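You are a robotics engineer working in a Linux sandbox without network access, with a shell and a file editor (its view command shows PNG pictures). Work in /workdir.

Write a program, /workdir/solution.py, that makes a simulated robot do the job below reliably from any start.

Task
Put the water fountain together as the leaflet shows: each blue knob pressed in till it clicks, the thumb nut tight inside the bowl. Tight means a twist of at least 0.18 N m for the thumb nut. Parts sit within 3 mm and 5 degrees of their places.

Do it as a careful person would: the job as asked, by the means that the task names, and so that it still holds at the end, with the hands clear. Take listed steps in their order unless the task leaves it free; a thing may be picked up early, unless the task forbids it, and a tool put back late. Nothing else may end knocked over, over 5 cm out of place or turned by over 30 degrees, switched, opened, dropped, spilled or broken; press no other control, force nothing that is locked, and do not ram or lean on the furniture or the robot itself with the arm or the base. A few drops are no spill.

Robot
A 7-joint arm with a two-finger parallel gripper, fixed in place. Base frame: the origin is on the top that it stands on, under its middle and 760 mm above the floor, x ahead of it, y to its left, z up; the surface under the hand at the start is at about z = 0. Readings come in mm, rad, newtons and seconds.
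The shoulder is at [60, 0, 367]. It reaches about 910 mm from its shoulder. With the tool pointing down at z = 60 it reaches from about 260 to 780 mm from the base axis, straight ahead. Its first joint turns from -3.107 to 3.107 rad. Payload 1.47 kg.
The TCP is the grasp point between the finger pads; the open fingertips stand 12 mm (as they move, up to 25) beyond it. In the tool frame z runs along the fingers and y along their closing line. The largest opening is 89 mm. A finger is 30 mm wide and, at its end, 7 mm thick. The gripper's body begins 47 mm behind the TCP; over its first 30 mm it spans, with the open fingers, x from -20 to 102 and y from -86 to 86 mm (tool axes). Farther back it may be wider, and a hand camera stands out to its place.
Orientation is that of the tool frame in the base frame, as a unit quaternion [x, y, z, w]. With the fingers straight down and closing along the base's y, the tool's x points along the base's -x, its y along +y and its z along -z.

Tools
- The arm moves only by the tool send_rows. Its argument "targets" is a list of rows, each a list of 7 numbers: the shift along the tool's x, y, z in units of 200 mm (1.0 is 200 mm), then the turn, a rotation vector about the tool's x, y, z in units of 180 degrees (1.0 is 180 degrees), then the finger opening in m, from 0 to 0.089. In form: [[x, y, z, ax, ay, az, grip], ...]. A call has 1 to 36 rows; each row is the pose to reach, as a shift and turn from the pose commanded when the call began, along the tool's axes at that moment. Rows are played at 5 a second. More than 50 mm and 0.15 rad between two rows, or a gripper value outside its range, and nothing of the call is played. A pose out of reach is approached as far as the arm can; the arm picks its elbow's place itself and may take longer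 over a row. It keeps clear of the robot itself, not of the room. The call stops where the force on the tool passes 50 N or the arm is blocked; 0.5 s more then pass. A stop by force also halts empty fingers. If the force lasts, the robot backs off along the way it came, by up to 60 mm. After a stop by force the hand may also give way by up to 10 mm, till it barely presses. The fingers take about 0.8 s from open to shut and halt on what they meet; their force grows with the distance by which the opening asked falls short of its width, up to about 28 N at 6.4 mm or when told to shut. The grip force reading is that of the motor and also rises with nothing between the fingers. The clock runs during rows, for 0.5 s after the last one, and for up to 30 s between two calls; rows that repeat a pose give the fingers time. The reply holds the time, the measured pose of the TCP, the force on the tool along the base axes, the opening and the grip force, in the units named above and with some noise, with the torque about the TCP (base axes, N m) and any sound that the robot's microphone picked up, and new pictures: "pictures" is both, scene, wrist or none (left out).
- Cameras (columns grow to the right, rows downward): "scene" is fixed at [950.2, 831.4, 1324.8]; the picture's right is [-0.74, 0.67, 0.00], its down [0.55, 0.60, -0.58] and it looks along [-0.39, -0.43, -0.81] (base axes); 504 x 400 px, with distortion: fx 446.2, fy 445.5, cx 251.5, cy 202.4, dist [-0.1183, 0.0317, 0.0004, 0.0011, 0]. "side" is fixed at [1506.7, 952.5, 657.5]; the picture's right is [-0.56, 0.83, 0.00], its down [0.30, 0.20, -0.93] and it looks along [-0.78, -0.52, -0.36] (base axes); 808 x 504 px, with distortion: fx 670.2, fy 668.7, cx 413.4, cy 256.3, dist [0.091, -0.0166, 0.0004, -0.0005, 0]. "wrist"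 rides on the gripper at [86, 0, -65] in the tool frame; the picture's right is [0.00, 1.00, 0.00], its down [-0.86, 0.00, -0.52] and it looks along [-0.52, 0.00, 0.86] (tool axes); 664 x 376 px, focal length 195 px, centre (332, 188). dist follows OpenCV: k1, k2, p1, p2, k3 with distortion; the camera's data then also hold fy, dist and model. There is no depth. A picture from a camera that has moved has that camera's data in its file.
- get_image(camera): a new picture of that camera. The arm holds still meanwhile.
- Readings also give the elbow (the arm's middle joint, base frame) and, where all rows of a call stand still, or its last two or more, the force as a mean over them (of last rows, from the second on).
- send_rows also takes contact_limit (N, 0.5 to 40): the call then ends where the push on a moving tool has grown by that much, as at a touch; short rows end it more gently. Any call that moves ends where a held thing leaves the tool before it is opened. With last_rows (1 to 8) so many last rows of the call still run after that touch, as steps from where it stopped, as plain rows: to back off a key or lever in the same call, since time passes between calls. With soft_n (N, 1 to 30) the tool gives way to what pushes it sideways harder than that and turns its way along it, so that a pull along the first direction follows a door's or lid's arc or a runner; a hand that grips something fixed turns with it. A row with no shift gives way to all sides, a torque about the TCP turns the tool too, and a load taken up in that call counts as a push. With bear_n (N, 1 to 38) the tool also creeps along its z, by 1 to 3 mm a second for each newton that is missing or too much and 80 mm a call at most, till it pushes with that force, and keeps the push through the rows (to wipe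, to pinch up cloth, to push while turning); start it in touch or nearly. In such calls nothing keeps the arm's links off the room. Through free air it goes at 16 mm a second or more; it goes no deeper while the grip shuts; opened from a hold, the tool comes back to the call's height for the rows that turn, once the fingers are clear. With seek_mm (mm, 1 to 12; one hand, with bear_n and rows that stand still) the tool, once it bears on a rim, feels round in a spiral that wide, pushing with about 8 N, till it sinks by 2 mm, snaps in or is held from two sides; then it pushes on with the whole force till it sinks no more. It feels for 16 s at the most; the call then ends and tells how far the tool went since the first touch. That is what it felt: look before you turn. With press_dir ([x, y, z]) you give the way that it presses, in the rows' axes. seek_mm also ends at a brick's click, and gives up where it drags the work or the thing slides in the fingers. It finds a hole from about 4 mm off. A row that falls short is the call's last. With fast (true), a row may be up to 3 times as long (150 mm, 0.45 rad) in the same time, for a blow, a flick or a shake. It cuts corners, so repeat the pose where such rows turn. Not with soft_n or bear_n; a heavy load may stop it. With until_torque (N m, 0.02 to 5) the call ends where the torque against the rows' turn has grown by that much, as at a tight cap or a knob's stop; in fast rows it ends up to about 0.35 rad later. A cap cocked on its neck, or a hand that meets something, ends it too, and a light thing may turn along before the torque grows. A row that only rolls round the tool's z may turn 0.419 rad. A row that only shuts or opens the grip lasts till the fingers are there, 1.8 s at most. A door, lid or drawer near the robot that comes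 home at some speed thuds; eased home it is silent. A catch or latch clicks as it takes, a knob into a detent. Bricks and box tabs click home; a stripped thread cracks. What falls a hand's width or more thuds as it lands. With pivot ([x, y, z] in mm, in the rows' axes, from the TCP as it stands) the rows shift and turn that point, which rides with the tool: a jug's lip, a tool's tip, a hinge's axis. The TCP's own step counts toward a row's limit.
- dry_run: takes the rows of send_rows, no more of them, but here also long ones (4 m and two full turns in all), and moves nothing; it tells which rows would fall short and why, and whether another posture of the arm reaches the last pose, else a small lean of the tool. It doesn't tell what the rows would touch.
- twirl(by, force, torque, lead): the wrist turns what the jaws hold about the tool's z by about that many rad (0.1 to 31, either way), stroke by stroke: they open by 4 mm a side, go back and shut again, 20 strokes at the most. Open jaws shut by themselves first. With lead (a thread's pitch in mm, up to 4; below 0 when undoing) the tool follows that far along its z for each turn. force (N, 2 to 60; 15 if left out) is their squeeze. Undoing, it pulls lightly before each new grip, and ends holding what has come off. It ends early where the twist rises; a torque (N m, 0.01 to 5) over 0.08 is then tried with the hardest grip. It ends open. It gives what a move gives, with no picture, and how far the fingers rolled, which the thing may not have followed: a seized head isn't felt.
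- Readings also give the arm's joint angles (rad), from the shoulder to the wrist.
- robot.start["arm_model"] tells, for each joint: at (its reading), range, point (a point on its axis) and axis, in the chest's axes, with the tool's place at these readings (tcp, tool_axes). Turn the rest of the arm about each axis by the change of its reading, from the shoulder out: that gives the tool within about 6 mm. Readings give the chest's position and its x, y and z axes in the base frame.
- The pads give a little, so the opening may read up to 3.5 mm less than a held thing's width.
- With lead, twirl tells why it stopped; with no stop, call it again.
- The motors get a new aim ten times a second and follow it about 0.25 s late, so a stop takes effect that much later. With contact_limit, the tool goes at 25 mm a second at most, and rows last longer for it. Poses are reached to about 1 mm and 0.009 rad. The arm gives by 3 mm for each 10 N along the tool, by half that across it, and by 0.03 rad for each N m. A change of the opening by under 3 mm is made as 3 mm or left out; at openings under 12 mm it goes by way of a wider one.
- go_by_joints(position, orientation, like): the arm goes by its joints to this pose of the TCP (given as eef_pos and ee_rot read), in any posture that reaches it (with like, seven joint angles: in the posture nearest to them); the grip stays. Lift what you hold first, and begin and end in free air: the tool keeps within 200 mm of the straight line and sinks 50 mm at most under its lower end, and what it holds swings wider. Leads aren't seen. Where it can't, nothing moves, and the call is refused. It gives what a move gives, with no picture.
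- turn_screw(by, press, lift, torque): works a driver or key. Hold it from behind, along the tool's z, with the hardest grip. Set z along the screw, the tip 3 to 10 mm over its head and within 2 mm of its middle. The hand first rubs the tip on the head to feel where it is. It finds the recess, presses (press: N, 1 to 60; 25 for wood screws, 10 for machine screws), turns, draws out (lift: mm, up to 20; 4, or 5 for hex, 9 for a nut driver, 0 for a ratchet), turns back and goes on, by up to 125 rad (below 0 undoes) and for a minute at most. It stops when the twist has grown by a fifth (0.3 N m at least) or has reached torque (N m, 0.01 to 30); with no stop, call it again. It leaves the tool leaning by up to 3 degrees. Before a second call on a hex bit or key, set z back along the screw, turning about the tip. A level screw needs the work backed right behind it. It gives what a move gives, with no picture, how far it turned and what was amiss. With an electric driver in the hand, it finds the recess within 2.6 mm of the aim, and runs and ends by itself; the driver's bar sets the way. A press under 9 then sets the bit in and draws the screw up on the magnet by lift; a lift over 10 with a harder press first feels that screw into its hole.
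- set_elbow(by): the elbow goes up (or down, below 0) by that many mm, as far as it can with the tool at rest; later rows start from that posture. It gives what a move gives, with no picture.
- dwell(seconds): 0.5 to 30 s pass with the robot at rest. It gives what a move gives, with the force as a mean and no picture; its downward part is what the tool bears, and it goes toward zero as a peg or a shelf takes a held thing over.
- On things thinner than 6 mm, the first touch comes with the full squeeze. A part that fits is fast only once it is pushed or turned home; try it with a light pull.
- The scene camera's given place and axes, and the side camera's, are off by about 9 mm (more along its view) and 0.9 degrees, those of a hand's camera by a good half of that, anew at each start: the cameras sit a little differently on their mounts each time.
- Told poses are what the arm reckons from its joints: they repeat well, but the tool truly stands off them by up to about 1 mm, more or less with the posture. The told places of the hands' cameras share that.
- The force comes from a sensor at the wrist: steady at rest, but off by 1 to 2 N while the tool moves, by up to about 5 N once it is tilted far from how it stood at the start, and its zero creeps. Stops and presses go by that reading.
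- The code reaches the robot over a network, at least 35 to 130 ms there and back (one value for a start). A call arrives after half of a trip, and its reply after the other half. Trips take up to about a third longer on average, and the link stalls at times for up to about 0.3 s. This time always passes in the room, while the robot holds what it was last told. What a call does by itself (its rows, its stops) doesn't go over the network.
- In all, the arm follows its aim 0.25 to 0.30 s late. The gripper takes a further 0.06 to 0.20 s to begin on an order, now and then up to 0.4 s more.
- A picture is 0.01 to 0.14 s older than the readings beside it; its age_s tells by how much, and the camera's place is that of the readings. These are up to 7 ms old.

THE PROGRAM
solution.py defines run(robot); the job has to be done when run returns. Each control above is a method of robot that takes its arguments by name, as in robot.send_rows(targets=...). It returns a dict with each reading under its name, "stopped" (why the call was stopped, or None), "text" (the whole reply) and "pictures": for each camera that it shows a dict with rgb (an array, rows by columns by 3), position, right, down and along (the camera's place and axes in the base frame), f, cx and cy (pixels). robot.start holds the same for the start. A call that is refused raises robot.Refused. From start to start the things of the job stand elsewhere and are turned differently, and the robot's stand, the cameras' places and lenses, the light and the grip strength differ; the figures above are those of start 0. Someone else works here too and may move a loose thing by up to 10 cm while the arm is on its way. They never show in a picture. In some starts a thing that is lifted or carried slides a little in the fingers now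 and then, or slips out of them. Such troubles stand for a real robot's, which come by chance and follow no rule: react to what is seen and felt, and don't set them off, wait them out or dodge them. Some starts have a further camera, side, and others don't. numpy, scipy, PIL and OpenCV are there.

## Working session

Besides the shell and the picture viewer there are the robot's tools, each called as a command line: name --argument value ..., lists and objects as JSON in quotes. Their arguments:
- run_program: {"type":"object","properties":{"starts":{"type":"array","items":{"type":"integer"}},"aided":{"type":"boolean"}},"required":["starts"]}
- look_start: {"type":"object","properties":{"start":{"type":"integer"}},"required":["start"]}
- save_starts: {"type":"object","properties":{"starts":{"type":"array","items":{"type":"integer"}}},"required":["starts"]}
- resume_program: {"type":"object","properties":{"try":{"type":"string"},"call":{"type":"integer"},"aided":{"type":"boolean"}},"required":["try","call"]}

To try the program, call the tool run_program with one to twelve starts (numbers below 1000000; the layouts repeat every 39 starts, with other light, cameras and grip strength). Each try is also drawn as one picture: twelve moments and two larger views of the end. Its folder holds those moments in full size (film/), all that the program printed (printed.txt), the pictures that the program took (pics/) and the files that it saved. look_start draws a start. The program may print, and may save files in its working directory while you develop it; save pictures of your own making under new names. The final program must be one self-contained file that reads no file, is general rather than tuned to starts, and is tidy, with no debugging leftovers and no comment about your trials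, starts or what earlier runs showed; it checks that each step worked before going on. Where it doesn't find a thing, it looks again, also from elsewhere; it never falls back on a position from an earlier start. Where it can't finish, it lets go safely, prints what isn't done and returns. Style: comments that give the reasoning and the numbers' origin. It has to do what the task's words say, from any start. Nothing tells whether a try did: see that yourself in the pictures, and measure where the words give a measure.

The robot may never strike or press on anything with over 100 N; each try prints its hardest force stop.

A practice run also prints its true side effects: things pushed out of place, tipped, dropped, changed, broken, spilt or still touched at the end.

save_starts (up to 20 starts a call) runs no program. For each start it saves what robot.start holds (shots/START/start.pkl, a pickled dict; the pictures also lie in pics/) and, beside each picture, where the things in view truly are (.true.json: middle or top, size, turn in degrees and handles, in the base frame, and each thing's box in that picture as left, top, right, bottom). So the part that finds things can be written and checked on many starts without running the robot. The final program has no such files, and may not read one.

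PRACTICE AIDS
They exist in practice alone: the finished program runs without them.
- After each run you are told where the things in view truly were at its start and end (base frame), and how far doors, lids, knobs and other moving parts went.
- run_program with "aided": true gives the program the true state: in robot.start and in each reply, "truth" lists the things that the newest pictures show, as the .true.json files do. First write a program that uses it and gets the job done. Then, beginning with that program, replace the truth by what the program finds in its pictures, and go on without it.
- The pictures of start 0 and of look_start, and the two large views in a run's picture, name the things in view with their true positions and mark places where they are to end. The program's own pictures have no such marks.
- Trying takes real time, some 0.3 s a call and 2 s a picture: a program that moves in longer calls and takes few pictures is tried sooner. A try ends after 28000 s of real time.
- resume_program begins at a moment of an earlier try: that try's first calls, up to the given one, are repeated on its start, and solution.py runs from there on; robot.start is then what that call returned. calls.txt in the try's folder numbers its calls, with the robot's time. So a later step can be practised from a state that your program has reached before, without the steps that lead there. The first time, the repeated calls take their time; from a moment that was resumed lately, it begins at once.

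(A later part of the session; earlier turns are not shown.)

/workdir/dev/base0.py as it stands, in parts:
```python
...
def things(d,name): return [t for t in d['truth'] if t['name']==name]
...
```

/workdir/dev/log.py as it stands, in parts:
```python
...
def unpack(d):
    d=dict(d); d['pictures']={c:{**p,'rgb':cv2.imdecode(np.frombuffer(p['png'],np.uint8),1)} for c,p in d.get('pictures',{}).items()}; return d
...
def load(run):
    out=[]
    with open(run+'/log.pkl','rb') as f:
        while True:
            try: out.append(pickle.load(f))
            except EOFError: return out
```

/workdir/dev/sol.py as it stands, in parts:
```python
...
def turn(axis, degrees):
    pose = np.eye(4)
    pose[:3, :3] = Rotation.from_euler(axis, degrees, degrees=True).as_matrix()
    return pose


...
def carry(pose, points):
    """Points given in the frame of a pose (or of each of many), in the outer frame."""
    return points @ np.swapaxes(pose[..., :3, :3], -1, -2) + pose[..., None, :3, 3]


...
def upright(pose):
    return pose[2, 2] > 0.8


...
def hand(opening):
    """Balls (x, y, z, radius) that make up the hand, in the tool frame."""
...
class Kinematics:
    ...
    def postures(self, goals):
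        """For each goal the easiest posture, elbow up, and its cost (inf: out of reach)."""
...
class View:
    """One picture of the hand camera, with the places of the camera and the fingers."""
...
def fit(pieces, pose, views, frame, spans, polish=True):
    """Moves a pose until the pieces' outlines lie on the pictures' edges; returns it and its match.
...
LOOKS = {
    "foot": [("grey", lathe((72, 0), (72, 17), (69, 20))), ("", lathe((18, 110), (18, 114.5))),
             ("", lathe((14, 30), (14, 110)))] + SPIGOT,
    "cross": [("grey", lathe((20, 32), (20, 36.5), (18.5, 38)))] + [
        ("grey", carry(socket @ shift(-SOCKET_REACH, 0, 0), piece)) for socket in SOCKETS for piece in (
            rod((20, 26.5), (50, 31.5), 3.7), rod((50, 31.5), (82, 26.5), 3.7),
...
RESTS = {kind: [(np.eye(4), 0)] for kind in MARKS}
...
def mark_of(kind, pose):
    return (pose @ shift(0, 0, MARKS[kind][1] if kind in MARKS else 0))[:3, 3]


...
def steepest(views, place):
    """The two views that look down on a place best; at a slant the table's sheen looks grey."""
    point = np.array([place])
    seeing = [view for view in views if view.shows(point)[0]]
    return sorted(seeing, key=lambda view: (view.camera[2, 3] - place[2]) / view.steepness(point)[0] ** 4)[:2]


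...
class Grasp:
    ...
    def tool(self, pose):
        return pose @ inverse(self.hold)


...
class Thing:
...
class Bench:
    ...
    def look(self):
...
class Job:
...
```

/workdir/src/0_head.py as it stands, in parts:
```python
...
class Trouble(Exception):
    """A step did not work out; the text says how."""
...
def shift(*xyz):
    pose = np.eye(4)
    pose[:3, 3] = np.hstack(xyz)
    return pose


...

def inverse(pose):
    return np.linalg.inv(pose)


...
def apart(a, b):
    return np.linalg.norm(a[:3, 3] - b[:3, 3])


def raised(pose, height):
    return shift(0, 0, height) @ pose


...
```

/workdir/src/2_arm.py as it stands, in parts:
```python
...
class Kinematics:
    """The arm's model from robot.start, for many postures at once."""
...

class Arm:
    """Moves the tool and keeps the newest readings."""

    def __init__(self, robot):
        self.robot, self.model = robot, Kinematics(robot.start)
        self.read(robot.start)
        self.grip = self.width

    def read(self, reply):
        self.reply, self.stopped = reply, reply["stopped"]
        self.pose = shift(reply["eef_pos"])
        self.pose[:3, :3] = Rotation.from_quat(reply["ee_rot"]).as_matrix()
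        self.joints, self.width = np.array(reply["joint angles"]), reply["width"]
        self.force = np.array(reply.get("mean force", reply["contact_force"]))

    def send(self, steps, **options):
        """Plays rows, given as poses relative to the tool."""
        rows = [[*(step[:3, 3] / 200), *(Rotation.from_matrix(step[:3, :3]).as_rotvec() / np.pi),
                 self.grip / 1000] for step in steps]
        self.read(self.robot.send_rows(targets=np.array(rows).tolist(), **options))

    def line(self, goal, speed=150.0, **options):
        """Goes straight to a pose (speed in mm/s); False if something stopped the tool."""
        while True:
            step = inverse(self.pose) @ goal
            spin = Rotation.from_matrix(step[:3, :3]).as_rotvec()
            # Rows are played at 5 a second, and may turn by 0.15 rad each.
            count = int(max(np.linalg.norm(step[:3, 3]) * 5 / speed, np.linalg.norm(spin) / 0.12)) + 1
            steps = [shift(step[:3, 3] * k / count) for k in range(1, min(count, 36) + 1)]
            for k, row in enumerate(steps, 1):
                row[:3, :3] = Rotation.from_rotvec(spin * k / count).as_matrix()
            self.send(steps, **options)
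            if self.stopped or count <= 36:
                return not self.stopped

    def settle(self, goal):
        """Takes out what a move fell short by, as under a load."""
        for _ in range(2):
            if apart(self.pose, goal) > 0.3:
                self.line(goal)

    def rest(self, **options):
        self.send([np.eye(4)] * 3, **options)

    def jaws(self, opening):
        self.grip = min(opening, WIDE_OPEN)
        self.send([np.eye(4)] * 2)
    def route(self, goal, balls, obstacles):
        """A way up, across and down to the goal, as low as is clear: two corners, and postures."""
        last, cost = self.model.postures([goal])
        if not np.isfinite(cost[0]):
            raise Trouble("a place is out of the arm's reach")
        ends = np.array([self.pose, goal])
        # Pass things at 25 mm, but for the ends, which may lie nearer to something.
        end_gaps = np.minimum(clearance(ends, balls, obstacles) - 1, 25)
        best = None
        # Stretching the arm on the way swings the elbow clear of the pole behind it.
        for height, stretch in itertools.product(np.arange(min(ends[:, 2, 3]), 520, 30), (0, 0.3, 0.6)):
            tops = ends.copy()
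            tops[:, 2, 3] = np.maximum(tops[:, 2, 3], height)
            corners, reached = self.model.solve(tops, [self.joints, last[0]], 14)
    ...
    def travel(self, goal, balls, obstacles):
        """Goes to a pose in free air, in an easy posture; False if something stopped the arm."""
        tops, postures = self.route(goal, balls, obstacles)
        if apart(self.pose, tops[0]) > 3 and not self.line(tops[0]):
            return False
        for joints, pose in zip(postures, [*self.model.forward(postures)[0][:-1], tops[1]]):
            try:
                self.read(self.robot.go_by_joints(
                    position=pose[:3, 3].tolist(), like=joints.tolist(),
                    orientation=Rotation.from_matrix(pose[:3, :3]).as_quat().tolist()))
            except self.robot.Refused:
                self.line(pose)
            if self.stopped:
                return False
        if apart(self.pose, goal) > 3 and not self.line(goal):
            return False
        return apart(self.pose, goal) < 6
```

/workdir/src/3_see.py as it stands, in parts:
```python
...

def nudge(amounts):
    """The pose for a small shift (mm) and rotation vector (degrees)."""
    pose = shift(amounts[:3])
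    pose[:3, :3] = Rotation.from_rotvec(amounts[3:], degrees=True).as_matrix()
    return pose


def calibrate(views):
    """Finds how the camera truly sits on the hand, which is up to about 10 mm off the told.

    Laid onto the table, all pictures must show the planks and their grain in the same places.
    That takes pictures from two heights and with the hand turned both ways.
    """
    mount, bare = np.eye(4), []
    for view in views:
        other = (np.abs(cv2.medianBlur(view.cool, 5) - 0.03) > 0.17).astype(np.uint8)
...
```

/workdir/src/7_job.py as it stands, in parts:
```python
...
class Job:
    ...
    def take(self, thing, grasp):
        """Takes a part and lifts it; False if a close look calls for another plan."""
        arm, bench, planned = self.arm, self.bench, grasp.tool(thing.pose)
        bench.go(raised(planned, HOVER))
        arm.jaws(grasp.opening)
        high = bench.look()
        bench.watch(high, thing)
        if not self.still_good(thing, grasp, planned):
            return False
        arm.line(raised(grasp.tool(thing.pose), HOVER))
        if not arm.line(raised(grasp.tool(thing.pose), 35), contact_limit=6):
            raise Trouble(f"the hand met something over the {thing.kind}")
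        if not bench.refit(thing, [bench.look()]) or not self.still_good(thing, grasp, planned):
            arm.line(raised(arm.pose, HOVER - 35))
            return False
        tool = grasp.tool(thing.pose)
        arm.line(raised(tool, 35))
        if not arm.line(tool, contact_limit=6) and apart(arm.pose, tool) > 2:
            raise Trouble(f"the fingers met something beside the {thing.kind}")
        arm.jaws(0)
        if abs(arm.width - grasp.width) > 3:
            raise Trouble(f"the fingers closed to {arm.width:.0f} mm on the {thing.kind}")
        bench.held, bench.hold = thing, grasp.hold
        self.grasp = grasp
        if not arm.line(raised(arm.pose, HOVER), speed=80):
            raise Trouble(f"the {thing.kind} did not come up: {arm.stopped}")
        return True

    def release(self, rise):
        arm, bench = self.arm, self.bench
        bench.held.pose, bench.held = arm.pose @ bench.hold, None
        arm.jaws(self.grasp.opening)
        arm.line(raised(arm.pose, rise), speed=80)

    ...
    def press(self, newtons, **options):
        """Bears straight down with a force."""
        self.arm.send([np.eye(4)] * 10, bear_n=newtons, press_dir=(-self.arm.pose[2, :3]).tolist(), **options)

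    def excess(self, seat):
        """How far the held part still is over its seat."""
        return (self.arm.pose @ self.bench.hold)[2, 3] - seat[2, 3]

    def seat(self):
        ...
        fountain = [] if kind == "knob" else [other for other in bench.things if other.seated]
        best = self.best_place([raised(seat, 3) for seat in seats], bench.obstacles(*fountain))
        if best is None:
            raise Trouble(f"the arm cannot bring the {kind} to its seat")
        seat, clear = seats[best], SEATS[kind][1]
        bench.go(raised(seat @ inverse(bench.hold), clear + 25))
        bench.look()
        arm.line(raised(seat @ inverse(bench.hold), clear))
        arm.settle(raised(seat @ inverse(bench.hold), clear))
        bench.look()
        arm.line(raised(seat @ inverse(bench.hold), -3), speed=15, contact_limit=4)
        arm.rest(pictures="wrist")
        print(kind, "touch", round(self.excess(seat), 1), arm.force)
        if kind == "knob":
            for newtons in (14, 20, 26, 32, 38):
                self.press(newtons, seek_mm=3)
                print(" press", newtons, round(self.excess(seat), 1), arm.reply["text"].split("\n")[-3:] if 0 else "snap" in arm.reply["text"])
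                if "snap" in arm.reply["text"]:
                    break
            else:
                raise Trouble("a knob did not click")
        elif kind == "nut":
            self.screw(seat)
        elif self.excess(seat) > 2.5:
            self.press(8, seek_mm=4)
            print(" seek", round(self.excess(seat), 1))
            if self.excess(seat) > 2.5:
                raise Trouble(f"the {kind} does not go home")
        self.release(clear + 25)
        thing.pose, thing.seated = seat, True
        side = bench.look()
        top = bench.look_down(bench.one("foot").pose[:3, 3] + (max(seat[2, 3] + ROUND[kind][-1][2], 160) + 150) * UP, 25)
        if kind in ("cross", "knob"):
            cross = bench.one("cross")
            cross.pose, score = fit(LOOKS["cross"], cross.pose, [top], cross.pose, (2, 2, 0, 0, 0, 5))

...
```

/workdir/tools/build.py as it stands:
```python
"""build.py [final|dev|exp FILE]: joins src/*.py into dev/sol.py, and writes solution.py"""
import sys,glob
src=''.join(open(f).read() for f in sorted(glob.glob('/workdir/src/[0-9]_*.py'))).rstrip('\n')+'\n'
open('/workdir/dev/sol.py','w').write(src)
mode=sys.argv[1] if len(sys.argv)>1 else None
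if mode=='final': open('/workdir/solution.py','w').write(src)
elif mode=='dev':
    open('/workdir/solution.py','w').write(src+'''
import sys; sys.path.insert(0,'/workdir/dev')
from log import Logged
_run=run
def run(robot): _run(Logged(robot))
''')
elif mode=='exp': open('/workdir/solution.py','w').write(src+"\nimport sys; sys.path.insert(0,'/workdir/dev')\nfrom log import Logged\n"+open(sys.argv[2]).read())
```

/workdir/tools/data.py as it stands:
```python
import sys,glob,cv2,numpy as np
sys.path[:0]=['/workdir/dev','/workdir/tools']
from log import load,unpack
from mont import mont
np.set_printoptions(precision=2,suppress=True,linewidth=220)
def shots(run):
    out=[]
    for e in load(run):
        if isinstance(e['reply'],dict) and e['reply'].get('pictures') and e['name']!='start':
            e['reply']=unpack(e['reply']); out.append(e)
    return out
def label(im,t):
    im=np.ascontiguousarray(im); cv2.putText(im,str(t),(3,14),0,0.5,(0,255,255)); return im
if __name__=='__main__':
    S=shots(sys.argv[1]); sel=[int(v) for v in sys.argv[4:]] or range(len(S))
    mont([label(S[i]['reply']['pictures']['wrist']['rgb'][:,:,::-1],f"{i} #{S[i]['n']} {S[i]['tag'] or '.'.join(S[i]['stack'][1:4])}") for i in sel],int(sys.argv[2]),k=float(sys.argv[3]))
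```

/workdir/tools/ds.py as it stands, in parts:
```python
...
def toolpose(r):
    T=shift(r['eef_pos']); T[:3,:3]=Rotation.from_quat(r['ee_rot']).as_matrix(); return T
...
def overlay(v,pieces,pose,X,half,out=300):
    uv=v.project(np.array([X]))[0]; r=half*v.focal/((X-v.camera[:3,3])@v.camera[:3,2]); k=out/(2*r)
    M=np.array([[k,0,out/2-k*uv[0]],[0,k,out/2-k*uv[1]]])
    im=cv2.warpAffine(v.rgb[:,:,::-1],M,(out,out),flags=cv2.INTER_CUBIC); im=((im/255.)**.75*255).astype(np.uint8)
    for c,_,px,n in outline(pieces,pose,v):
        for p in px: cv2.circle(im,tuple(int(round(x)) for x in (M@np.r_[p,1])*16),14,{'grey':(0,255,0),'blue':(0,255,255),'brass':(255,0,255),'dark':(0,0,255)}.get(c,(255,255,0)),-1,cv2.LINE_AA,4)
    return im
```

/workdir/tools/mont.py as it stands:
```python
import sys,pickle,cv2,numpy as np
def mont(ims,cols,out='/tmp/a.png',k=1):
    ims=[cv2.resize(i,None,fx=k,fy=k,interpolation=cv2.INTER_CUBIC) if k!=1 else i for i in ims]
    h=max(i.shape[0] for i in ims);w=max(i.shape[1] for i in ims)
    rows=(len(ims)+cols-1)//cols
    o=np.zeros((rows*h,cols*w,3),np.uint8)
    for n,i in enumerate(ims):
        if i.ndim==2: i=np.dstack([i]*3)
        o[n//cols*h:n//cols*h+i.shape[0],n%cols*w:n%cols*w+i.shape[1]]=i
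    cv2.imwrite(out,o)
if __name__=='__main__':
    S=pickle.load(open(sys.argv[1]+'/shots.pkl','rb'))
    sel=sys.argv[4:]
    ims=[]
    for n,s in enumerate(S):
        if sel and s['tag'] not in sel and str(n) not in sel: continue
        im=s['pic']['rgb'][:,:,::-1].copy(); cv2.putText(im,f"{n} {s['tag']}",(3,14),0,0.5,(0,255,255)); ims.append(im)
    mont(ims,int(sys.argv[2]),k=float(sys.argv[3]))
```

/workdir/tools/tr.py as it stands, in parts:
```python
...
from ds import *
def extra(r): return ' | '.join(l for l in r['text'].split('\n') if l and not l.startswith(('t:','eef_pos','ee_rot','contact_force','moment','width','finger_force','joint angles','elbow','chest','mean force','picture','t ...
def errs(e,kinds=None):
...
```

```bash
cd /workdir; cat > tools/sub.py <<'E'
def sub(f,a,b):
    f='/workdir/'+f; s=open(f).read(); assert s.count(a)==1,(f,a,s.count(a)); open(f,'w').write(s.replace(a,b))
def cut(f,a,z,b):
    """replace from a up to (not including) z"""
    f='/workdir/'+f; s=open(f).read(); i=s.index(a); j=s.index(z,i+1) if z else len(s); open(f,'w').write(s[:i]+b+s[j:])
E
python - <<'E'
import sys; sys.path.insert(0,'tools')
from sub import *
cut('src/2_arm.py','class Arm:','    def rest(','''class Arm:
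    """Moves the tool and keeps the newest readings."""

    def __init__(self, robot):
        self.robot, self.model, self.sounds = robot, Kinematics(robot.start), []
        self.read(robot.start)
        self.grip = self.width

    def read(self, reply, aim=None):
        """Takes in a reply. The tool scatters by 0.4 mm round its aim, so moves count from that."""
        self.reply, self.stopped = reply, reply["stopped"]
        self.pose = shift(reply["eef_pos"])
        self.pose[:3, :3] = Rotation.from_quat(reply["ee_rot"]).as_matrix()
        self.aim = self.pose if aim is None or self.stopped or apart(aim, self.pose) > 3 else aim
        self.joints, self.width = np.array(reply["joint angles"]), reply["width"]
        self.force = np.array(reply.get("mean force", reply["contact_force"]))
        self.sounds += [line for line in reply["text"].splitlines() if line.startswith("heard")]

    def send(self, steps, **options):
        """Plays rows, given as poses relative to the tool."""
        rows = [[*(step[:3, 3] / 200), *(Rotation.from_matrix(step[:3, :3]).as_rotvec() / np.pi),
                 self.grip / 1000] for step in steps]
        self.read(self.robot.send_rows(targets=np.array(rows).tolist(), **options),
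                  None if "bear_n" in options else self.aim @ steps[-1])

    def line(self, goal, speed=150.0, **options):
        """Goes straight to a pose (speed in mm/s); False if something stopped the tool."""
        step = inverse(self.aim) @ goal
        way, spin = step[:3, 3], Rotation.from_matrix(step[:3, :3]).as_rotvec(degrees=True)
        # Rows are played at 5 a second, 36 to a call, and may turn by 8.6 degrees each.
        count = int(max(np.linalg.norm(way) * 5 / speed, np.linalg.norm(spin) / 7)) + 1
        poses = [self.aim @ nudge(np.append(way, spin) * k / count) for k in range(1, count + 1)]
        for first in range(0, count, 36):
            self.send(inverse(self.aim) @ poses[first:first + 36], **options)
            if self.stopped:
                return False
        return True

''')
sub('src/2_arm.py','''orientation=Rotation.from_matrix(pose[:3, :3]).as_quat().tolist()))''','''orientation=Rotation.from_matrix(pose[:3, :3]).as_quat().tolist()), pose)''')
sub('src/2_arm.py','ends = np.array([self.pose, goal])','ends = np.array([self.aim, goal])')
cut('src/3_see.py','def nudge(','def calibrate','')
sub('src/0_head.py','def inverse(','''def nudge(amounts):
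    """The pose for a shift and a rotation vector."""
    pose = shift(amounts[:3])
    pose[:3, :3] = Rotation.from_rotvec(amounts[3:], degrees=True).as_matrix()
    return pose


def inverse(''')
sub('src/7_job.py','''        arm.settle(raised(seat @ inverse(bench.hold), clear))
''','''        arm.sounds.clear()
''')
cut('src/7_job.py','''            for newtons in (14''','''            else:
                raise Trouble("a knob''','''            self.press(7)
            print(" bear", round(self.excess(seat), 1))
            if self.excess(seat) > 2.5:
                self.press(8, seek_mm=3)
                print(" seek", round(self.excess(seat), 1))
            for newtons in (10, 14, 18, 22, 26, 30, 34, 38, 0):
                if any("snap" in sound for sound in arm.sounds):
                    print(" snap before", newtons, round(self.excess(seat), 1))
                    break
                if newtons:
                    self.press(newtons)
''')
s=open('src/7_job.py').read().replace('raised(arm.pose,','raised(arm.aim,'); open('src/7_job.py','w').write(s)
sub('tools/tr.py',"'picture','truth')","'picture','truth','joints allow')")
E
python tools/build.py dev
```

```text
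(no output)
```

run_program --starts '[2]' --aided true

```text
start 2: the program ran to its end; ended at 109 s after 56 calls; force stops 0; side effects: fountain cross is still touched; picture: runs/014_start2/film.png
truly, at the start (base frame, mm): fountain foot middle [381.0, 150.0, 80.0], turned 94.0 degrees; tap cross middle [424.0, -53.0, 19.0], turned 151.0 degrees; cork washer middle [382.0, -336.0, 4.0], turned -137.0 degrees; glass bowl middle [245.0, -180.0, 38.0], turned 90.0 degrees; ice sieve middle [385.0, 475.0, 16.0], turned 90.0 degrees; domed lid middle [423.0, 323.0, 33.0], turned 94.0 degrees; tap knob middle [296.0, 346.0, 12.0], turned 47.0 degrees; tap knob middle [297.0, 298.0, 12.0], turned -175.0 degrees; tap knob middle [382.0, 591.0, 12.0], turned -15.0 degrees; tap knob middle [329.0, 579.0, 12.0], turned 14.0 degrees; thumb nut middle [232.0, -362.0, 16.0], turned 125.0 degrees
truly, at the end (base frame, mm): fountain foot middle [381.0, 150.0, 80.0], turned 94.0 degrees; tap cross middle [381.0, 150.0, 119.0], turned -176.0 degrees; cork washer middle [382.0, -336.0, 4.0], turned -137.0 degrees; glass bowl middle [245.0, -180.0, 38.0], turned 90.0 degrees; ice sieve middle [385.0, 475.0, 16.0], turned 90.0 degrees; domed lid middle [423.0, 323.0, 33.0], turned 94.0 degrees; tap knob middle [296.0, 346.0, 12.0], turned 47.0 degrees; tap knob middle [297.0, 298.0, 12.0], turned -175.0 degrees; tap knob middle [382.0, 591.0, 12.0], turned -15.0 degrees; tap knob middle [329.0, 579.0, 12.0], turned 14.0 degrees; thumb nut middle [232.0, -362.0, 16.0], turned 125.0 degrees; knob holder middle [260.0, 490.0, 10.0], turned 180.0 degrees
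cross touch 4.8 [ 0.1  0.  -2.8]
 seek 4.9
Not done: the cross does not go home
```

```bash
cd /workdir; python tools/tr.py runs/014_start2 44 56 foot cross | grep -v 'go.travel' | cut -c1-420; python tools/data.py runs/014_start2 2 1 11 12 13 14
```

```text
44 83s take.line.send {'contact_limit': 6} [423.2 -53.6  83.4] F [0.1 0.  0.4] w 58.0  
45 84s take.look.send  [422.9 -53.4  83.6] F [ 0. -0.  0.] w 58.0  foot[ 0.9  0.5 -0. ] t0 y0.1 cross[ 0.9  0.5 -0. ] t0 y-0.4
46 85s take.line.send  [423.  -53.4  83.5] F [-0.1  0.2  0.1] w 58.0  
47 87s take.line.send {'contact_limit': 6} [422.6 -53.7  48.1] F [0.  0.1 0.4] w 58.0  
48 89s take.jaws.send  [422.7 -53.6  48.1] F [-0.2  0.1  0.8] w 44.0  
49 91s take.line.send  [423.4 -53.4 153.7] F [ 0.1  0.  -3. ] w 44.0  
51 94s seat.look.send  [379.7 149.2 229.9] F [ 0.1 -0.  -3. ] w 44.0  foot[ 0.9  0.5 -0. ] t0 y0.1 *cross[1.2 0.8 0.5] t0 y-0.0
52 96s seat.line.send  [379.8 149.  204.3] F [ 0.  0. -3.] w 44.0  
53 97s seat.look.send  [379.8 149.  204.3] F [ 0.  -0.2 -2.9] w 44.0  foot[ 0.9  0.5 -0. ] t0 y0.1 *cross[1.1 1.  0.1] t0 y-0.0
54 102s seat.line.send {'contact_limit': 4} [380.1 149.2 152.1] F [ 0.   0.  -2.6] w 44.0 stopped in row 20: the force on the tool changed by as much as was asked; the commanded pose now lies on the row's line, as far along as the tool got 
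55 103s seat.rest.send  [380.1 149.2 152.2] F [ 0.1  0.  -2.8] w 44.0  foot[ 0.9  0.5 -0. ] t0 y0.1 *cross[ 0.8  0.8 -4.8] t0 y-0.0
56 109s seat.press.send {'bear_n': 8, 'seek_mm': 4} [379.7 148.  152.3] F [-1.  -0.8  4.9] w 44.0 the tool went since the first touch: [-0.6, -1.1, 0.3] | stopped in row 10: it sank and bears again, or is held from two sides; the commanded pose is now the measured one 
```

View /tmp/a.png

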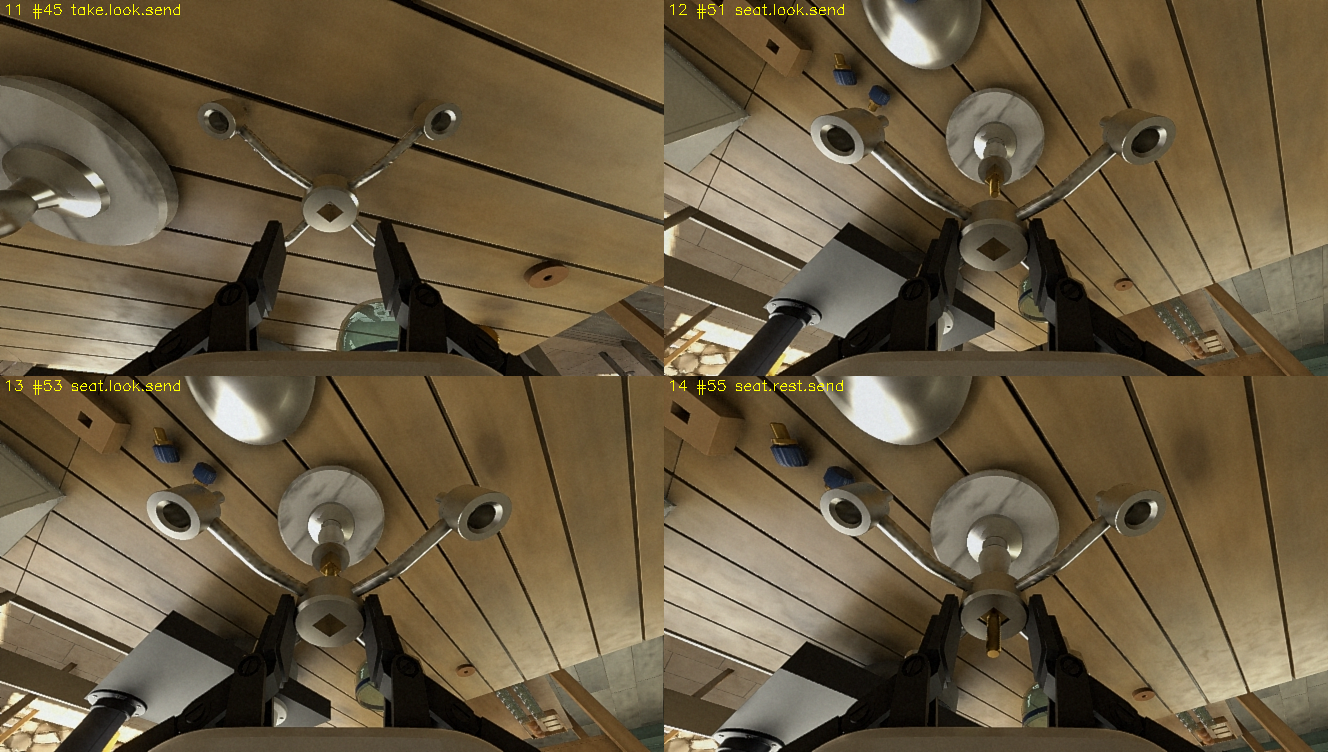

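```bash
cd /workdir; python - <<'E'
import sys; sys.path.insert(0,'tools')
from sub import *
sub('src/7_job.py','''            if self.excess(seat) > 2.5:
                raise Trouble(f"the {kind} does not go home")
''','''            bench.look()
''')
sub('src/7_job.py','''        self.release(clear + 25)
''','''        bench.look()
        self.release(clear + 25)
''')
E
python tools/build.py dev
```

```text
(no output)
```

run_program --starts '[2,5,9,12]' --aided true

```text
start 2: the program ran to its end; ended at 499 s after 284 calls; force stops 0; side effects: fountain nut is still touched; picture: runs/015_start2/film.png
truly, at the start (base frame, mm): fountain foot middle [381.0, 150.0, 80.0], turned 94.0 degrees; tap cross middle [424.0, -53.0, 19.0], turned 151.0 degrees; cork washer middle [382.0, -336.0, 4.0], turned -137.0 degrees; glass bowl middle [245.0, -180.0, 38.0], turned 90.0 degrees; ice sieve middle [385.0, 475.0, 16.0], turned 90.0 degrees; domed lid middle [423.0, 323.0, 33.0], turned 94.0 degrees; tap knob middle [296.0, 346.0, 12.0], turned 47.0 degrees; tap knob middle [297.0, 298.0, 12.0], turned -175.0 degrees; tap knob middle [382.0, 591.0, 12.0], turned -15.0 degrees; tap knob middle [329.0, 579.0, 12.0], turned 14.0 degrees; thumb nut middle [232.0, -362.0, 16.0], turned 125.0 degrees
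truly, at the end (base frame, mm): fountain foot middle [381.0, 150.0, 80.0], turned 93.0 degrees; tap cross middle [381.0, 149.0, 118.0], turned -177.0 degrees; cork washer middle [381.0, 149.0, 141.0], turned -72.0 degrees; glass bowl middle [381.0, 148.0, 183.0], turned -112.0 degrees; ice sieve middle [385.0, 475.0, 16.0], turned 90.0 degrees; domed lid middle [423.0, 323.0, 33.0], turned 94.0 degrees; tap knob middle [289.0, 144.0, 142.0], turned 96.0 degrees; tap knob middle [473.0, 154.0, 142.0], turned -42.0 degrees; tap knob middle [376.0, 241.0, 142.0], turned 27.0 degrees; tap knob middle [386.0, 57.0, 142.0], turned -28.0 degrees; thumb nut middle [232.0, -362.0, 121.0], turned 124.0 degrees
cross touch 16.1 [ 0.05 -0.01 -3.01]
 seek -0.1
knob touch 0.6 [0.64 0.54 2.01]
 bear -1.1
 snap before 18 -4.3
knob touch -1.3 [0.5  0.55 1.5 ]
 bear -2.3
 snap before 18 -4.5
knob touch 6.3 [2.   0.39 0.34]
 bear -3.3
 snap before 18 -5.1
knob touch 6.5 [4.39 0.11 0.41]
 bear -0.2
 snap before 22 -5.0
washer touch 0.2 [0.03 0.14 0.39]
bowl touch 4.9 [ 0.18  0.05 -1.81]
 seek 4.3
Not done: there is no room to lay the nut down

start 5: the program ran to its end; ended at 337 s after 198 calls; force stops 0; side effects: none; picture: runs/015_start5/film.png
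truly, at the start (base frame, mm): fountain foot middle [372.0, 200.0, 80.0], turned 89.0 degrees; tap cross middle [498.0, -14.0, 19.0], turned 161.0 degrees; cork washer middle [278.0, -168.0, 4.0], turned 103.0 degrees; glass bowl middle [265.0, -39.0, 38.0], turned 120.0 degrees; ice sieve middle [385.0, 525.0, 16.0], turned 90.0 degrees; domed lid middle [395.0, 367.0, 33.0], turned 95.0 degrees; tap knob middle [284.0, 383.0, 12.0], turned 81.0 degrees; tap knob middle [287.0, 317.0, 12.0], turned 106.0 degrees; tap knob middle [260.0, 568.0, 25.0], turned 90.0 degrees; tap knob middle [295.0, 667.0, 12.0], turned -44.0 degrees; thumb nut middle [256.0, -256.0, 16.0], turned -26.0 degrees
truly, at the end (base frame, mm): fountain foot middle [372.0, 200.0, 80.0], turned 89.0 degrees; tap cross middle [372.0, 200.0, 118.0], turned 179.0 degrees; cork washer middle [278.0, -168.0, 4.0], turned 103.0 degrees; glass bowl middle [265.0, -39.0, 38.0], turned 120.0 degrees; ice sieve middle [385.0, 525.0, 16.0], turned 90.0 degrees; domed lid middle [395.0, 367.0, 33.0], turned 95.0 degrees; tap knob middle [371.0, 108.0, 142.0], turned 14.0 degrees; tap knob middle [280.0, 201.0, 142.0], turned 74.0 degrees; tap knob middle [260.0, 568.0, 25.0], turned 90.0 degrees; tap knob middle [373.0, 292.0, 142.0], turned 118.0 degrees; thumb nut middle [256.0, -256.0, 16.0], turned -26.0 degrees
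cross touch 17.9 [ 0.01  0.07 -2.85]
 seek 0.3
knob touch 7.3 [ 0.83  0.3  -0.81]
 bear -0.4
 snap before 26 -5.0
knob touch 6.2 [ 2.82 -0.48  0.03]
 bear 5.5
 seek -2.1
 snap before 22 -4.8
replan knob
knob touch 8.6 [ 0.66 -0.22 -0.65]
 bear -0.4
 snap before 22 -3.5
Not done: the fingers cannot get at the knob

start 9: the program ran to its end; ended at 512 s after 291 calls; force stops 0; side effects: fountain nut is still touched; picture: runs/015_start9/film.png
truly, at the start (base frame, mm): fountain foot middle [372.0, 48.0, 80.0], turned 92.0 degrees; tap cross middle [390.0, -165.0, 19.0], turned 137.0 degrees; cork washer middle [473.0, -494.0, 4.0], turned 137.0 degrees; glass bowl middle [253.0, -256.0, 38.0], turned 84.0 degrees; ice sieve middle [385.0, 375.0, 16.0], turned 90.0 degrees; domed lid middle [430.0, 212.0, 33.0], turned 90.0 degrees; tap knob middle [311.0, 272.0, 12.0], turned 127.0 degrees; tap knob middle [269.0, 225.0, 12.0], turned 64.0 degrees; tap knob middle [260.0, 551.0, 12.0], turned 84.0 degrees; tap knob middle [319.0, 477.0, 12.0], turned 65.0 degrees; thumb nut middle [259.0, -410.0, 16.0], turned 124.0 degrees
truly, at the end (base frame, mm): fountain foot middle [372.0, 47.0, 80.0], turned 92.0 degrees; tap cross middle [373.0, 47.0, 118.0], turned -178.0 degrees; cork washer middle [372.0, 47.0, 141.0], turned -176.0 degrees; glass bowl middle [372.0, 46.0, 183.0], turned -174.0 degrees; ice sieve middle [385.0, 375.0, 16.0], turned 90.0 degrees; domed lid middle [430.0, 212.0, 33.0], turned 90.0 degrees; tap knob middle [370.0, 139.0, 142.0], turned 40.0 degrees; tap knob middle [464.0, 50.0, 142.0], turned -38.0 degrees; tap knob middle [375.0, -45.0, 142.0], turned -58.0 degrees; tap knob middle [281.0, 44.0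, 142.0], turned 89.0 degrees; thumb nut middle [260.0, -410.0, 121.0], turned 124.0 degrees
cross touch -0.1 [ 0.04  0.35 -2.66]
knob touch -1.3 [ 0.34 -0.34  1.02]
 bear -2.1
 snap before 26 -5.5
knob touch 9.7 [-0.08  0.27  1.02]
 bear 9.3
 seek -0.5
 snap before 26 -5.5
knob touch -1.3 [0.48 0.34 0.83]
 bear -2.2
 snap before 26 -5.5
knob touch -1.7 [0.17 0.71 2.21]
 bear -2.8
 snap before 18 -4.5
washer touch -0.5 [ 0.28  0.64 -0.38]
bowl touch 7.2 [ 0.38 -0.01 -3.12]
 seek 6.3
Not done: there is no room to lay the nut down

start 12: the program ran to its end; ended at 260 s after 158 calls; force stops 0; side effects: none; picture: runs/015_start12/film.png
truly, at the start (base frame, mm): fountain foot middle [394.0, 103.0, 80.0], turned 92.0 degrees; tap cross middle [475.0, -128.0, 19.0], turned 153.0 degrees; cork washer middle [271.0, -183.0, 4.0], turned 99.0 degrees; glass bowl middle [261.0, -357.0, 38.0], turned 11.0 degrees; ice sieve middle [368.0, 450.0, 16.0], turned 94.0 degrees; domed lid middle [430.0, 262.0, 33.0], turned 90.0 degrees; tap knob middle [334.0, 331.0, 12.0], turned 70.0 degrees; tap knob middle [256.0, 293.0, 12.0], turned 66.0 degrees; tap knob middle [359.0, 566.0, 12.0], turned -8.0 degrees; tap knob middle [312.0, 591.0, 12.0], turned -7.0 degrees; thumb nut middle [394.0, -345.0, 16.0], turned -19.0 degrees; knob holder middle [260.0, 440.0, 10.0], turned 180.0 degrees
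truly, at the end (base frame, mm): fountain foot middle [394.0, 103.0, 80.0], turned 92.0 degrees; tap cross middle [394.0, 103.0, 118.0], turned -178.0 degrees; cork washer middle [271.0, -183.0, 4.0], turned 99.0 degrees; glass bowl middle [261.0, -357.0, 38.0], turned 11.0 degrees; ice sieve middle [368.0, 450.0, 16.0], turned 94.0 degrees; domed lid middle [430.0, 262.0, 33.0], turned 90.0 degrees; tap knob middle [397.0, 453.0, 15.0], turned -18.0 degrees; tap knob middle [256.0, 293.0, 12.0], turned 66.0 degrees; tap knob middle [398.0, 11.0, 142.0], turned -28.0 degrees; tap knob middle [391.0, 195.0, 142.0], turned 32.0 degrees; thumb nut middle [394.0, -345.0, 16.0], turned -19.0 degrees; knob holder middle [260.0, 440.0, 10.0], turned 180.0 degrees; leaflet middle [43.0, 526.0, 133.0], turned 70.0 degrees
cross touch 16.8 [ 0.2  -0.58 -3.47]
 seek -0.6
knob touch -1.6 [ 0.52 -0.58  0.95]
 bear -2.9
 snap before 18 -5.1
knob touch -2.1 [ 0.06 -1.19  2.67]
 bear -2.6
 snap before 30 -6.9
Not done: the arm did not get through: stopped in row 4: the held thing left the tool; the commanded pose is now the measured one
```

```bash
cd /workdir; python tools/tr.py runs/015_start12 146 158 knob | cut -c1-300; for s in 2 9; do python tools/tr.py runs/015_start$s 0 400 foot | grep '\*bowl\|\*washer\|\*nut\|\*cross' | cut -c1-250; done
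```

```text
146 242s take.go.travel  [387.2 175.8 218.8] F [ 0.1 -0.3  0.1] w 34.8  
147 244s take.go.travel  [328.2 319.6 222.7] F [ 0.2 -0.6 -0.6] w 34.8  
148 245s travel.line.send  [328.  319.1 132.8] F [ 0.  -0.7 -1. ] w 34.8  
149 246s take.jaws.send  [328.1 319.2 133.1] F [ 0.2 -0.6 -0.7] w 34.8  
150 247s take.look.send  [328.1 319.2 133.1] F [ 0.1 -0.6 -0.7] w 34.8  knob[-0.   0.4 -0. ] t0 knob[-0.2 -0.3  0.7] t90 knob[ 0.  -0.2  0.7] t90 knob[ 1.   0.7 -0. ] t0
151 248s take.line.send  [328.3 318.  133. ] F [ 0.  -0.3 -0.8] w 34.8  
152 251s take.line.send {'contact_limit': 6} [328.8 318.9  63.1] F [ 0.4 -0.3 -0.5] w 34.8  
153 252s take.look.send  [328.5 318.4  62.7] F [ 0.3 -0.2 -0.5] w 34.8  knob[-0.   0.4 -0. ] t0 knob[-0.   0.2  0.7] t90 knob[ 0.  -0.2  0.7] t90 knob[ 1.   0.7 -0. ] t0
154 253s take.line.send  [328.4 318.6  62.7] F [ 0.1 -0.3 -0.4] w 34.8  
155 255s take.line.send {'contact_limit': 6} [329.  317.9  28.2] F [ 0.2 -0.4 -0.5] w 34.8  
156 256s take.jaws.send  [329.  317.9  28. ] F [ 0.3 -0.5 -0.4] w 22.9  
157 258s take.line.send  [329.1 317.6 133.3] F [-0.1 -0.9 -0.6] w 22.9  
158 260s travel.line.send  [328.6 317.3 222.6] F [-0.1 -0.3 -0.6] w 0.0 heard: thud | stopped in row 4: the held thing left the tool; the commanded pose is now the measured one 
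52 101s seat.look.send  [380.9 150.  229.2] F [ 0.  -0.1 -2.9] w 44.0  foot[ 0.2  0.5 -0. ] t0 y-0.0 *cross[1.  1.  1.2] t0 y-0.0
54 102s seat.look.send  [380.9 149.1 204.3] F [ 0.  -0.  -2.9] w 44.0  foot[ 0.2  0.5 -0. ] t0 y-0.0 *cross[1.  0.9 1.1] t0 y-0.0
56 108s seat.rest.send  [380.4 149.3 163.5] F [ 0. -0. -3.] w 44.0  foot[ 0.2  0.5 -0. ] t0 y-0.0 *cross[0.5 0.7 0.9] t0 y-0.0
58 119s seat.look.send  [379.4 148.9 147.3] F [ 3.9 -1.3 -3.3] w 44.0  foot[ 0.2  0.5 -0. ] t0 y-1.0 *cross[0.9 1.  1.1] t1 y0.1
59 120s seat.look.send  [379.4 148.9 147.3] F [ 3.9 -1.3 -3.3] w 44.0  foot[ 0.2  0.5 -0. ] t0 y-1.0 *cross[0.9 1.  1.1] t1 y0.1
230 397s seat.look.send  [380.7 149.5 222.2] F [0.2 0.1 0. ] w 42.0  foot[ 0.2  0.5 -0. ] t0 y-1.0 *washer[0.3 0.5 0.3] t0
232 399s seat.look.send  [380.7 149.9 197.5] F [0.2 0.  0. ] w 42.0  foot[ 0.2  0.5 -0. ] t0 y-1.0 *washer[ 0.3  0.1 -0. ] t0
234 404s seat.rest.send  [380.9 149.6 162.7] F [0.  0.1 0.4] w 42.0  foot[ 0.2  0.5 -0. ] t0 y-1.0 *washer[ 0.1  0.4 -0.2] t0
235 405s seat.look.send  [380.9 149.6 162.7] F [0.1 0.1 0.3] w 42.0  foot[ 0.2  0.5 -0. ] t0 y-1.0 *washer[ 0.1  0.4 -0.2] t0
259 444s seat.look.send  [346.5 200.6 276.2] F [ 0.   0.1 -2.6] w 4.8  foot[ 0.2  0.5 -0. ] t0 y-1.0 *bowl[-1.2  0.9 -5.2] t1
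261 446s seat.look.send  [346.3 200.5 251.7] F [ 0.   0.  -2.4] w 4.8  foot[ 0.2  0.5 -0. ] t0 y-1.0 *bowl[-1.   1.  -4.7] t1
263 450s seat.rest.send  [345.8 200.3 229.5] F [ 0.2  0.  -1.8] w 4.8  foot[ 0.2  0.5 -0. ] t0 y-1.0 *bowl[-0.5  0.1 -4.4] t0
265 468s seat.look.send  [342.8 199.  227.1] F [-3.1  3.1  5.4] w 4.8  foot[ 0.2  0.5 -0. ] t0 y-1.0 *bowl[-0.2  0.2 -3.8] t2
266 469s seat.look.send  [342.8 199.  227.1] F [-3.1  3.1  5.5] w 4.8  foot[ 0.2  0.5 -0. ] t0 y-1.0 *bowl[-0.2  0.2 -3.8] t2
52 100s seat.look.send  [372.5  47.8 229.2] F [-0.1  0.4 -3.1] w 43.9  foot[-0.3  0.4 -0. ] t0 y-0.1 *cross[0.6 0.2 0.2] t0 y0.1
54 102s seat.look.send  [372.   47.6 205. ] F [ 0.1  0.4 -3.1] w 43.9  foot[-0.3  0.4 -0. ] t0 y-0.1 *cross[0.1 0.4 0.4] t0 y0.1
56 108s seat.rest.send  [372.4  47.6 147.3] F [ 0.   0.4 -2.7] w 43.9  foot[-0.3  0.4 -0. ] t0 y-0.1 *cross[-0.3  0.4  0.1] t0 y0.1
57 109s seat.look.send  [372.3  47.6 147.3] F [ 0.1  0.4 -2.7] w 43.9  foot[-0.3  0.4 -0. ] t0 y-0.1 *cross[-0.2  0.4  0.1] t0 y0.1
232 404s seat.look.send  [372.7  46.8 222.2] F [ 0.2  0.3 -0.5] w 40.3  foot[-0.3  0.4 -0. ] t0 y-0.1 *washer[-0.7  0.2  0.3] t0
234 406s seat.look.send  [372.7  47.2 197.3] F [ 0.3  0.3 -0.5] w 40.3  foot[-0.3  0.4 -0. ] t0 y-0.1 *washer[ 0.3 -0.2  0.2] t0
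236 410s seat.rest.send  [372.7  46.9 162. ] F [ 0.3  0.6 -0.4] w 40.3  foot[-0.3  0.4 -0. ] t0 y-0.1 *washer[-0.7  0.1  0.5] t0
237 411s seat.look.send  [372.7  46.9 162. ] F [ 0.3  0.6 -0.4] w 40.3  foot[-0.3  0.4 -0. ] t0 y-0.1 *washer[-0.7  0.1  0.5] t0
261 450s seat.look.send  [370.4 109.2 276.6] F [ 0.2  0.3 -3.5] w 4.7  foot[-0.3  0.4 -0. ] t0 y-0.1 *bowl[-0.3  0.7 -7.4] t1
263 452s seat.look.send  [370.2 109.3 252. ] F [ 0.4  0.3 -3.3] w 4.7  foot[-0.3  0.4 -0. ] t0 y-0.1 *bowl[-0.1  0.6 -7.8] t1
265 456s seat.rest.send  [370.4 110.  231.8] F [ 0.4 -0.  -3.1] w 4.7  foot[-0.3  0.4 -0. ] t0 y-0.1 *bowl[-0.3 -0.  -6.7] t1
267 474s seat.look.send  [365.8 107.7 230.2] F [3.  4.7 1.5] w 5.2  foot[-0.3 -0.6 -0. ] t0 y-0.1 *bowl[-1.   0.4 -5.9] t0
268 475s seat.look.send  [365.8 107.7 230.2] F [2.9 4.8 1.4] w 5.2  foot[-0.3 -0.6 -0. ] t0 y-0.1 *bowl[-1.   0.4 -5.9] t0
```

```bash
cd /workdir; cat >> tools/ds.py <<'E'
def restore(run,n=-1):
    """a Job at call n of a run, without a robot"""
    L=[e for e in load(run) if isinstance(e['reply'],dict)]
    class R: start=L[0]['reply']
    e=L[-1] if n<0 else [e for e in L if e['n']==n][0]
    J=Job(R); J.arm.read(e['reply']); B=J.bench; st=e['state']; B.mount,B.wood,B.hold=st['mount'],st['wood'],st['hold']
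    for k,p,s,h in st['things']:
        t=Thing(k,p); t.seated=s; B.things.append(t)
        if h: B.held=t
    return J
def jviews(run,lo=0,hi=9999,pred=None):
    V=[]; L=[e for e in load(run) if isinstance(e['reply'],dict)]; st=L[-1]['state']
    for e in L:
        if e['reply'].get('pictures') and e['name']!='start' and lo<=e['n']<=hi and (pred is None or pred(e)):
            r=unpack(e['reply']); v=View(r['pictures']['wrist'],toolpose(r),r['width'],st['wood'],st['mount'])
            v.truth=r.get('truth'); v.rgb=r['pictures']['wrist']['rgb']; v.n=e['n']; v.stack=e['stack']; v.state=e['state']; v.held=[t[0] for t in e['state']['things'] if t[3]]; v.run=run; V.append(v)
    return V
E
cat > /tmp/t8.py <<'E'
import sys; sys.path.insert(0,'/workdir/tools')
from ds import *
J=restore('runs/015_start5')
for t in J.bench.things: print(t.kind,t.pose[:3,3].round(1),upright(t.pose))
V=jviews('runs/015_start5',0,40); V=steepest(V,np.array([260,568,33.])); ims=[]
for rest,per in RESTS['knob']:
    c=[fit(LOOKS['knob'],shift(260,568,0)@turn('z',y)@rest,V,shift(260,568,0),(8,8,0,0,0,14 if per else 0)) for y in range(0,per or 1,22)]
    p,m=max(c,key=lambda x:x[1]); print(m,mark_of('knob',p))
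    ims+=[overlay(v,LOOKS['knob'],p,np.array([260,568,25.]),40) for v in V]
mont(ims,4)
J=restore('runs/015_start2'); h=J.bench.hold; print(h.round(2))
T=np.array([shift(480,0,0)@turn('z',y)@inverse(h) for y in range(0,360,45)]); B=hand(41)
print(carry(T[0],B[B[:,3]>15,:3]).round(),B[B[:,3]>15,3], J.arm.model.postures(T)[1])
E
python /tmp/t8.py
```

```text
foot [372.5 199.2   0. ] True
lid [395.1 366.8   0. ] True
cross [370.2 199.9  99. ] True
bowl [263.8 -37.6   0. ] True
sieve [386.4 523.7   0. ] True
washer [ 276.3 -168.8    0. ] True
nut [ 263.7 -235.6   16.8] False
knob [367.9 107.4 125. ] True
knob [278.2 201.5 125. ] True
knob [371.9 291.9 125. ] True
knob [276.3 540.8  11.3] False
holder [261.1 538.9   0. ] True
leaflet [183.6 511.2   0. ] True
0.13766383 [258.21 569.15  11.3 ]
0.14029686 [260.77 566.07  33.  ]
[[-0.66 -0.   -0.75 26.75]
 [-0.    1.   -0.    0.  ]
 [ 0.75  0.   -0.66 44.45]
 [ 0.    0.    0.    1.  ]]
[[413. -32.  93.]
 [413. -16.  93.]
 [413.  -0.  93.]
 [413.  16.  93.]
 [413.  32.  93.]
 [385. -16. 118.]
 [362. -16. 138.]
 [385.  16. 118.]
 [362.  16. 138.]
 [349.  -6.  30.]
 [349.   6.  30.]
 [343.  -0.  62.]
 [341.  -0.  90.]
 [429.  -0. 139.]
 [413.  -0. 154.]
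 [336.  -0. 161.]
 [309.  -0. 184.]
 [283.  -0. 207.]
 [260.  -0. 226.]] [21. 21. 21. 21. 21. 38. 38. 38. 38. 24. 24. 18. 18. 24. 24. 47. 47. 47. 47.] [ inf 0.55 0.15 0.03 0.   0.03 0.15 0.55]
```

View /tmp/a.png

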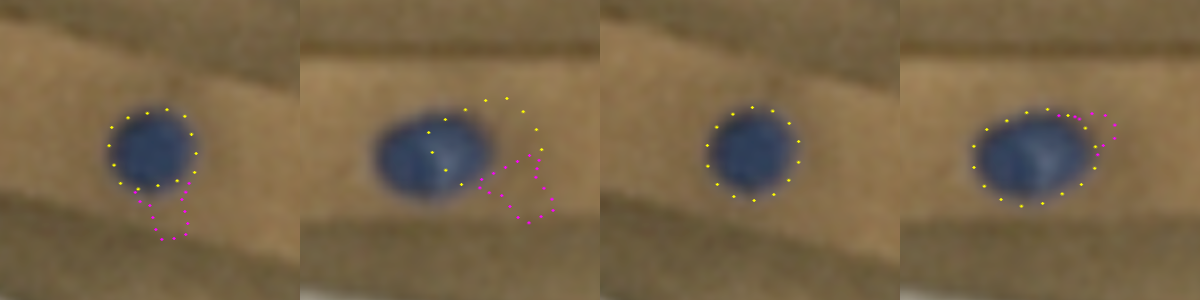

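```bash
cd /workdir; cat > /tmp/t9.py <<'E'
import sys; sys.path.insert(0,'/workdir/tools')
from ds import *
V=jviews('runs/015_start9',50,400,lambda e:'seat' in e['stack'])
print([(i,v.n,v.held) for i,v in enumerate(V)])
sel=[int(a) for a in sys.argv[1:]]
mont([label(V[i].rgb[:,:,::-1],V[i].n) for i in sel],3)
E
python /tmp/t9.py 5 7 8 10 11 19 31 32 35 37 40 42
```

```text
[(0, 52, ['cross']), (1, 54, ['cross']), (2, 56, ['cross']), (3, 57, ['cross']), (4, 60, []), (5, 63, []), (6, 81, ['knob']), (7, 83, ['knob']), (8, 85, ['knob']), (9, 91, ['knob']), (10, 94, []), (11, 101, []), (12, 119, ['knob']), (13, 121, ['knob']), (14, 123, ['knob']), (15, 130, ['knob']), (16, 133, []), (17, 140, []), (18, 159, ['knob']), (19, 161, ['knob']), (20, 163, ['knob']), (21, 169, ['knob']), (22, 172, []), (23, 179, []), (24, 198, ['knob']), (25, 200, ['knob']), (26, 202, ['knob']), (27, 206, ['knob']), (28, 209, []), (29, 216, []), (30, 232, ['washer']), (31, 234, ['washer']), (32, 236, ['washer']), (33, 237, ['washer']), (34, 240, []), (35, 245, []), (36, 261, ['bowl']), (37, 263, ['bowl']), (38, 265, ['bowl']), (39, 267, ['bowl']), (40, 268, ['bowl']), (41, 271, []), (42, 276, [])]
```

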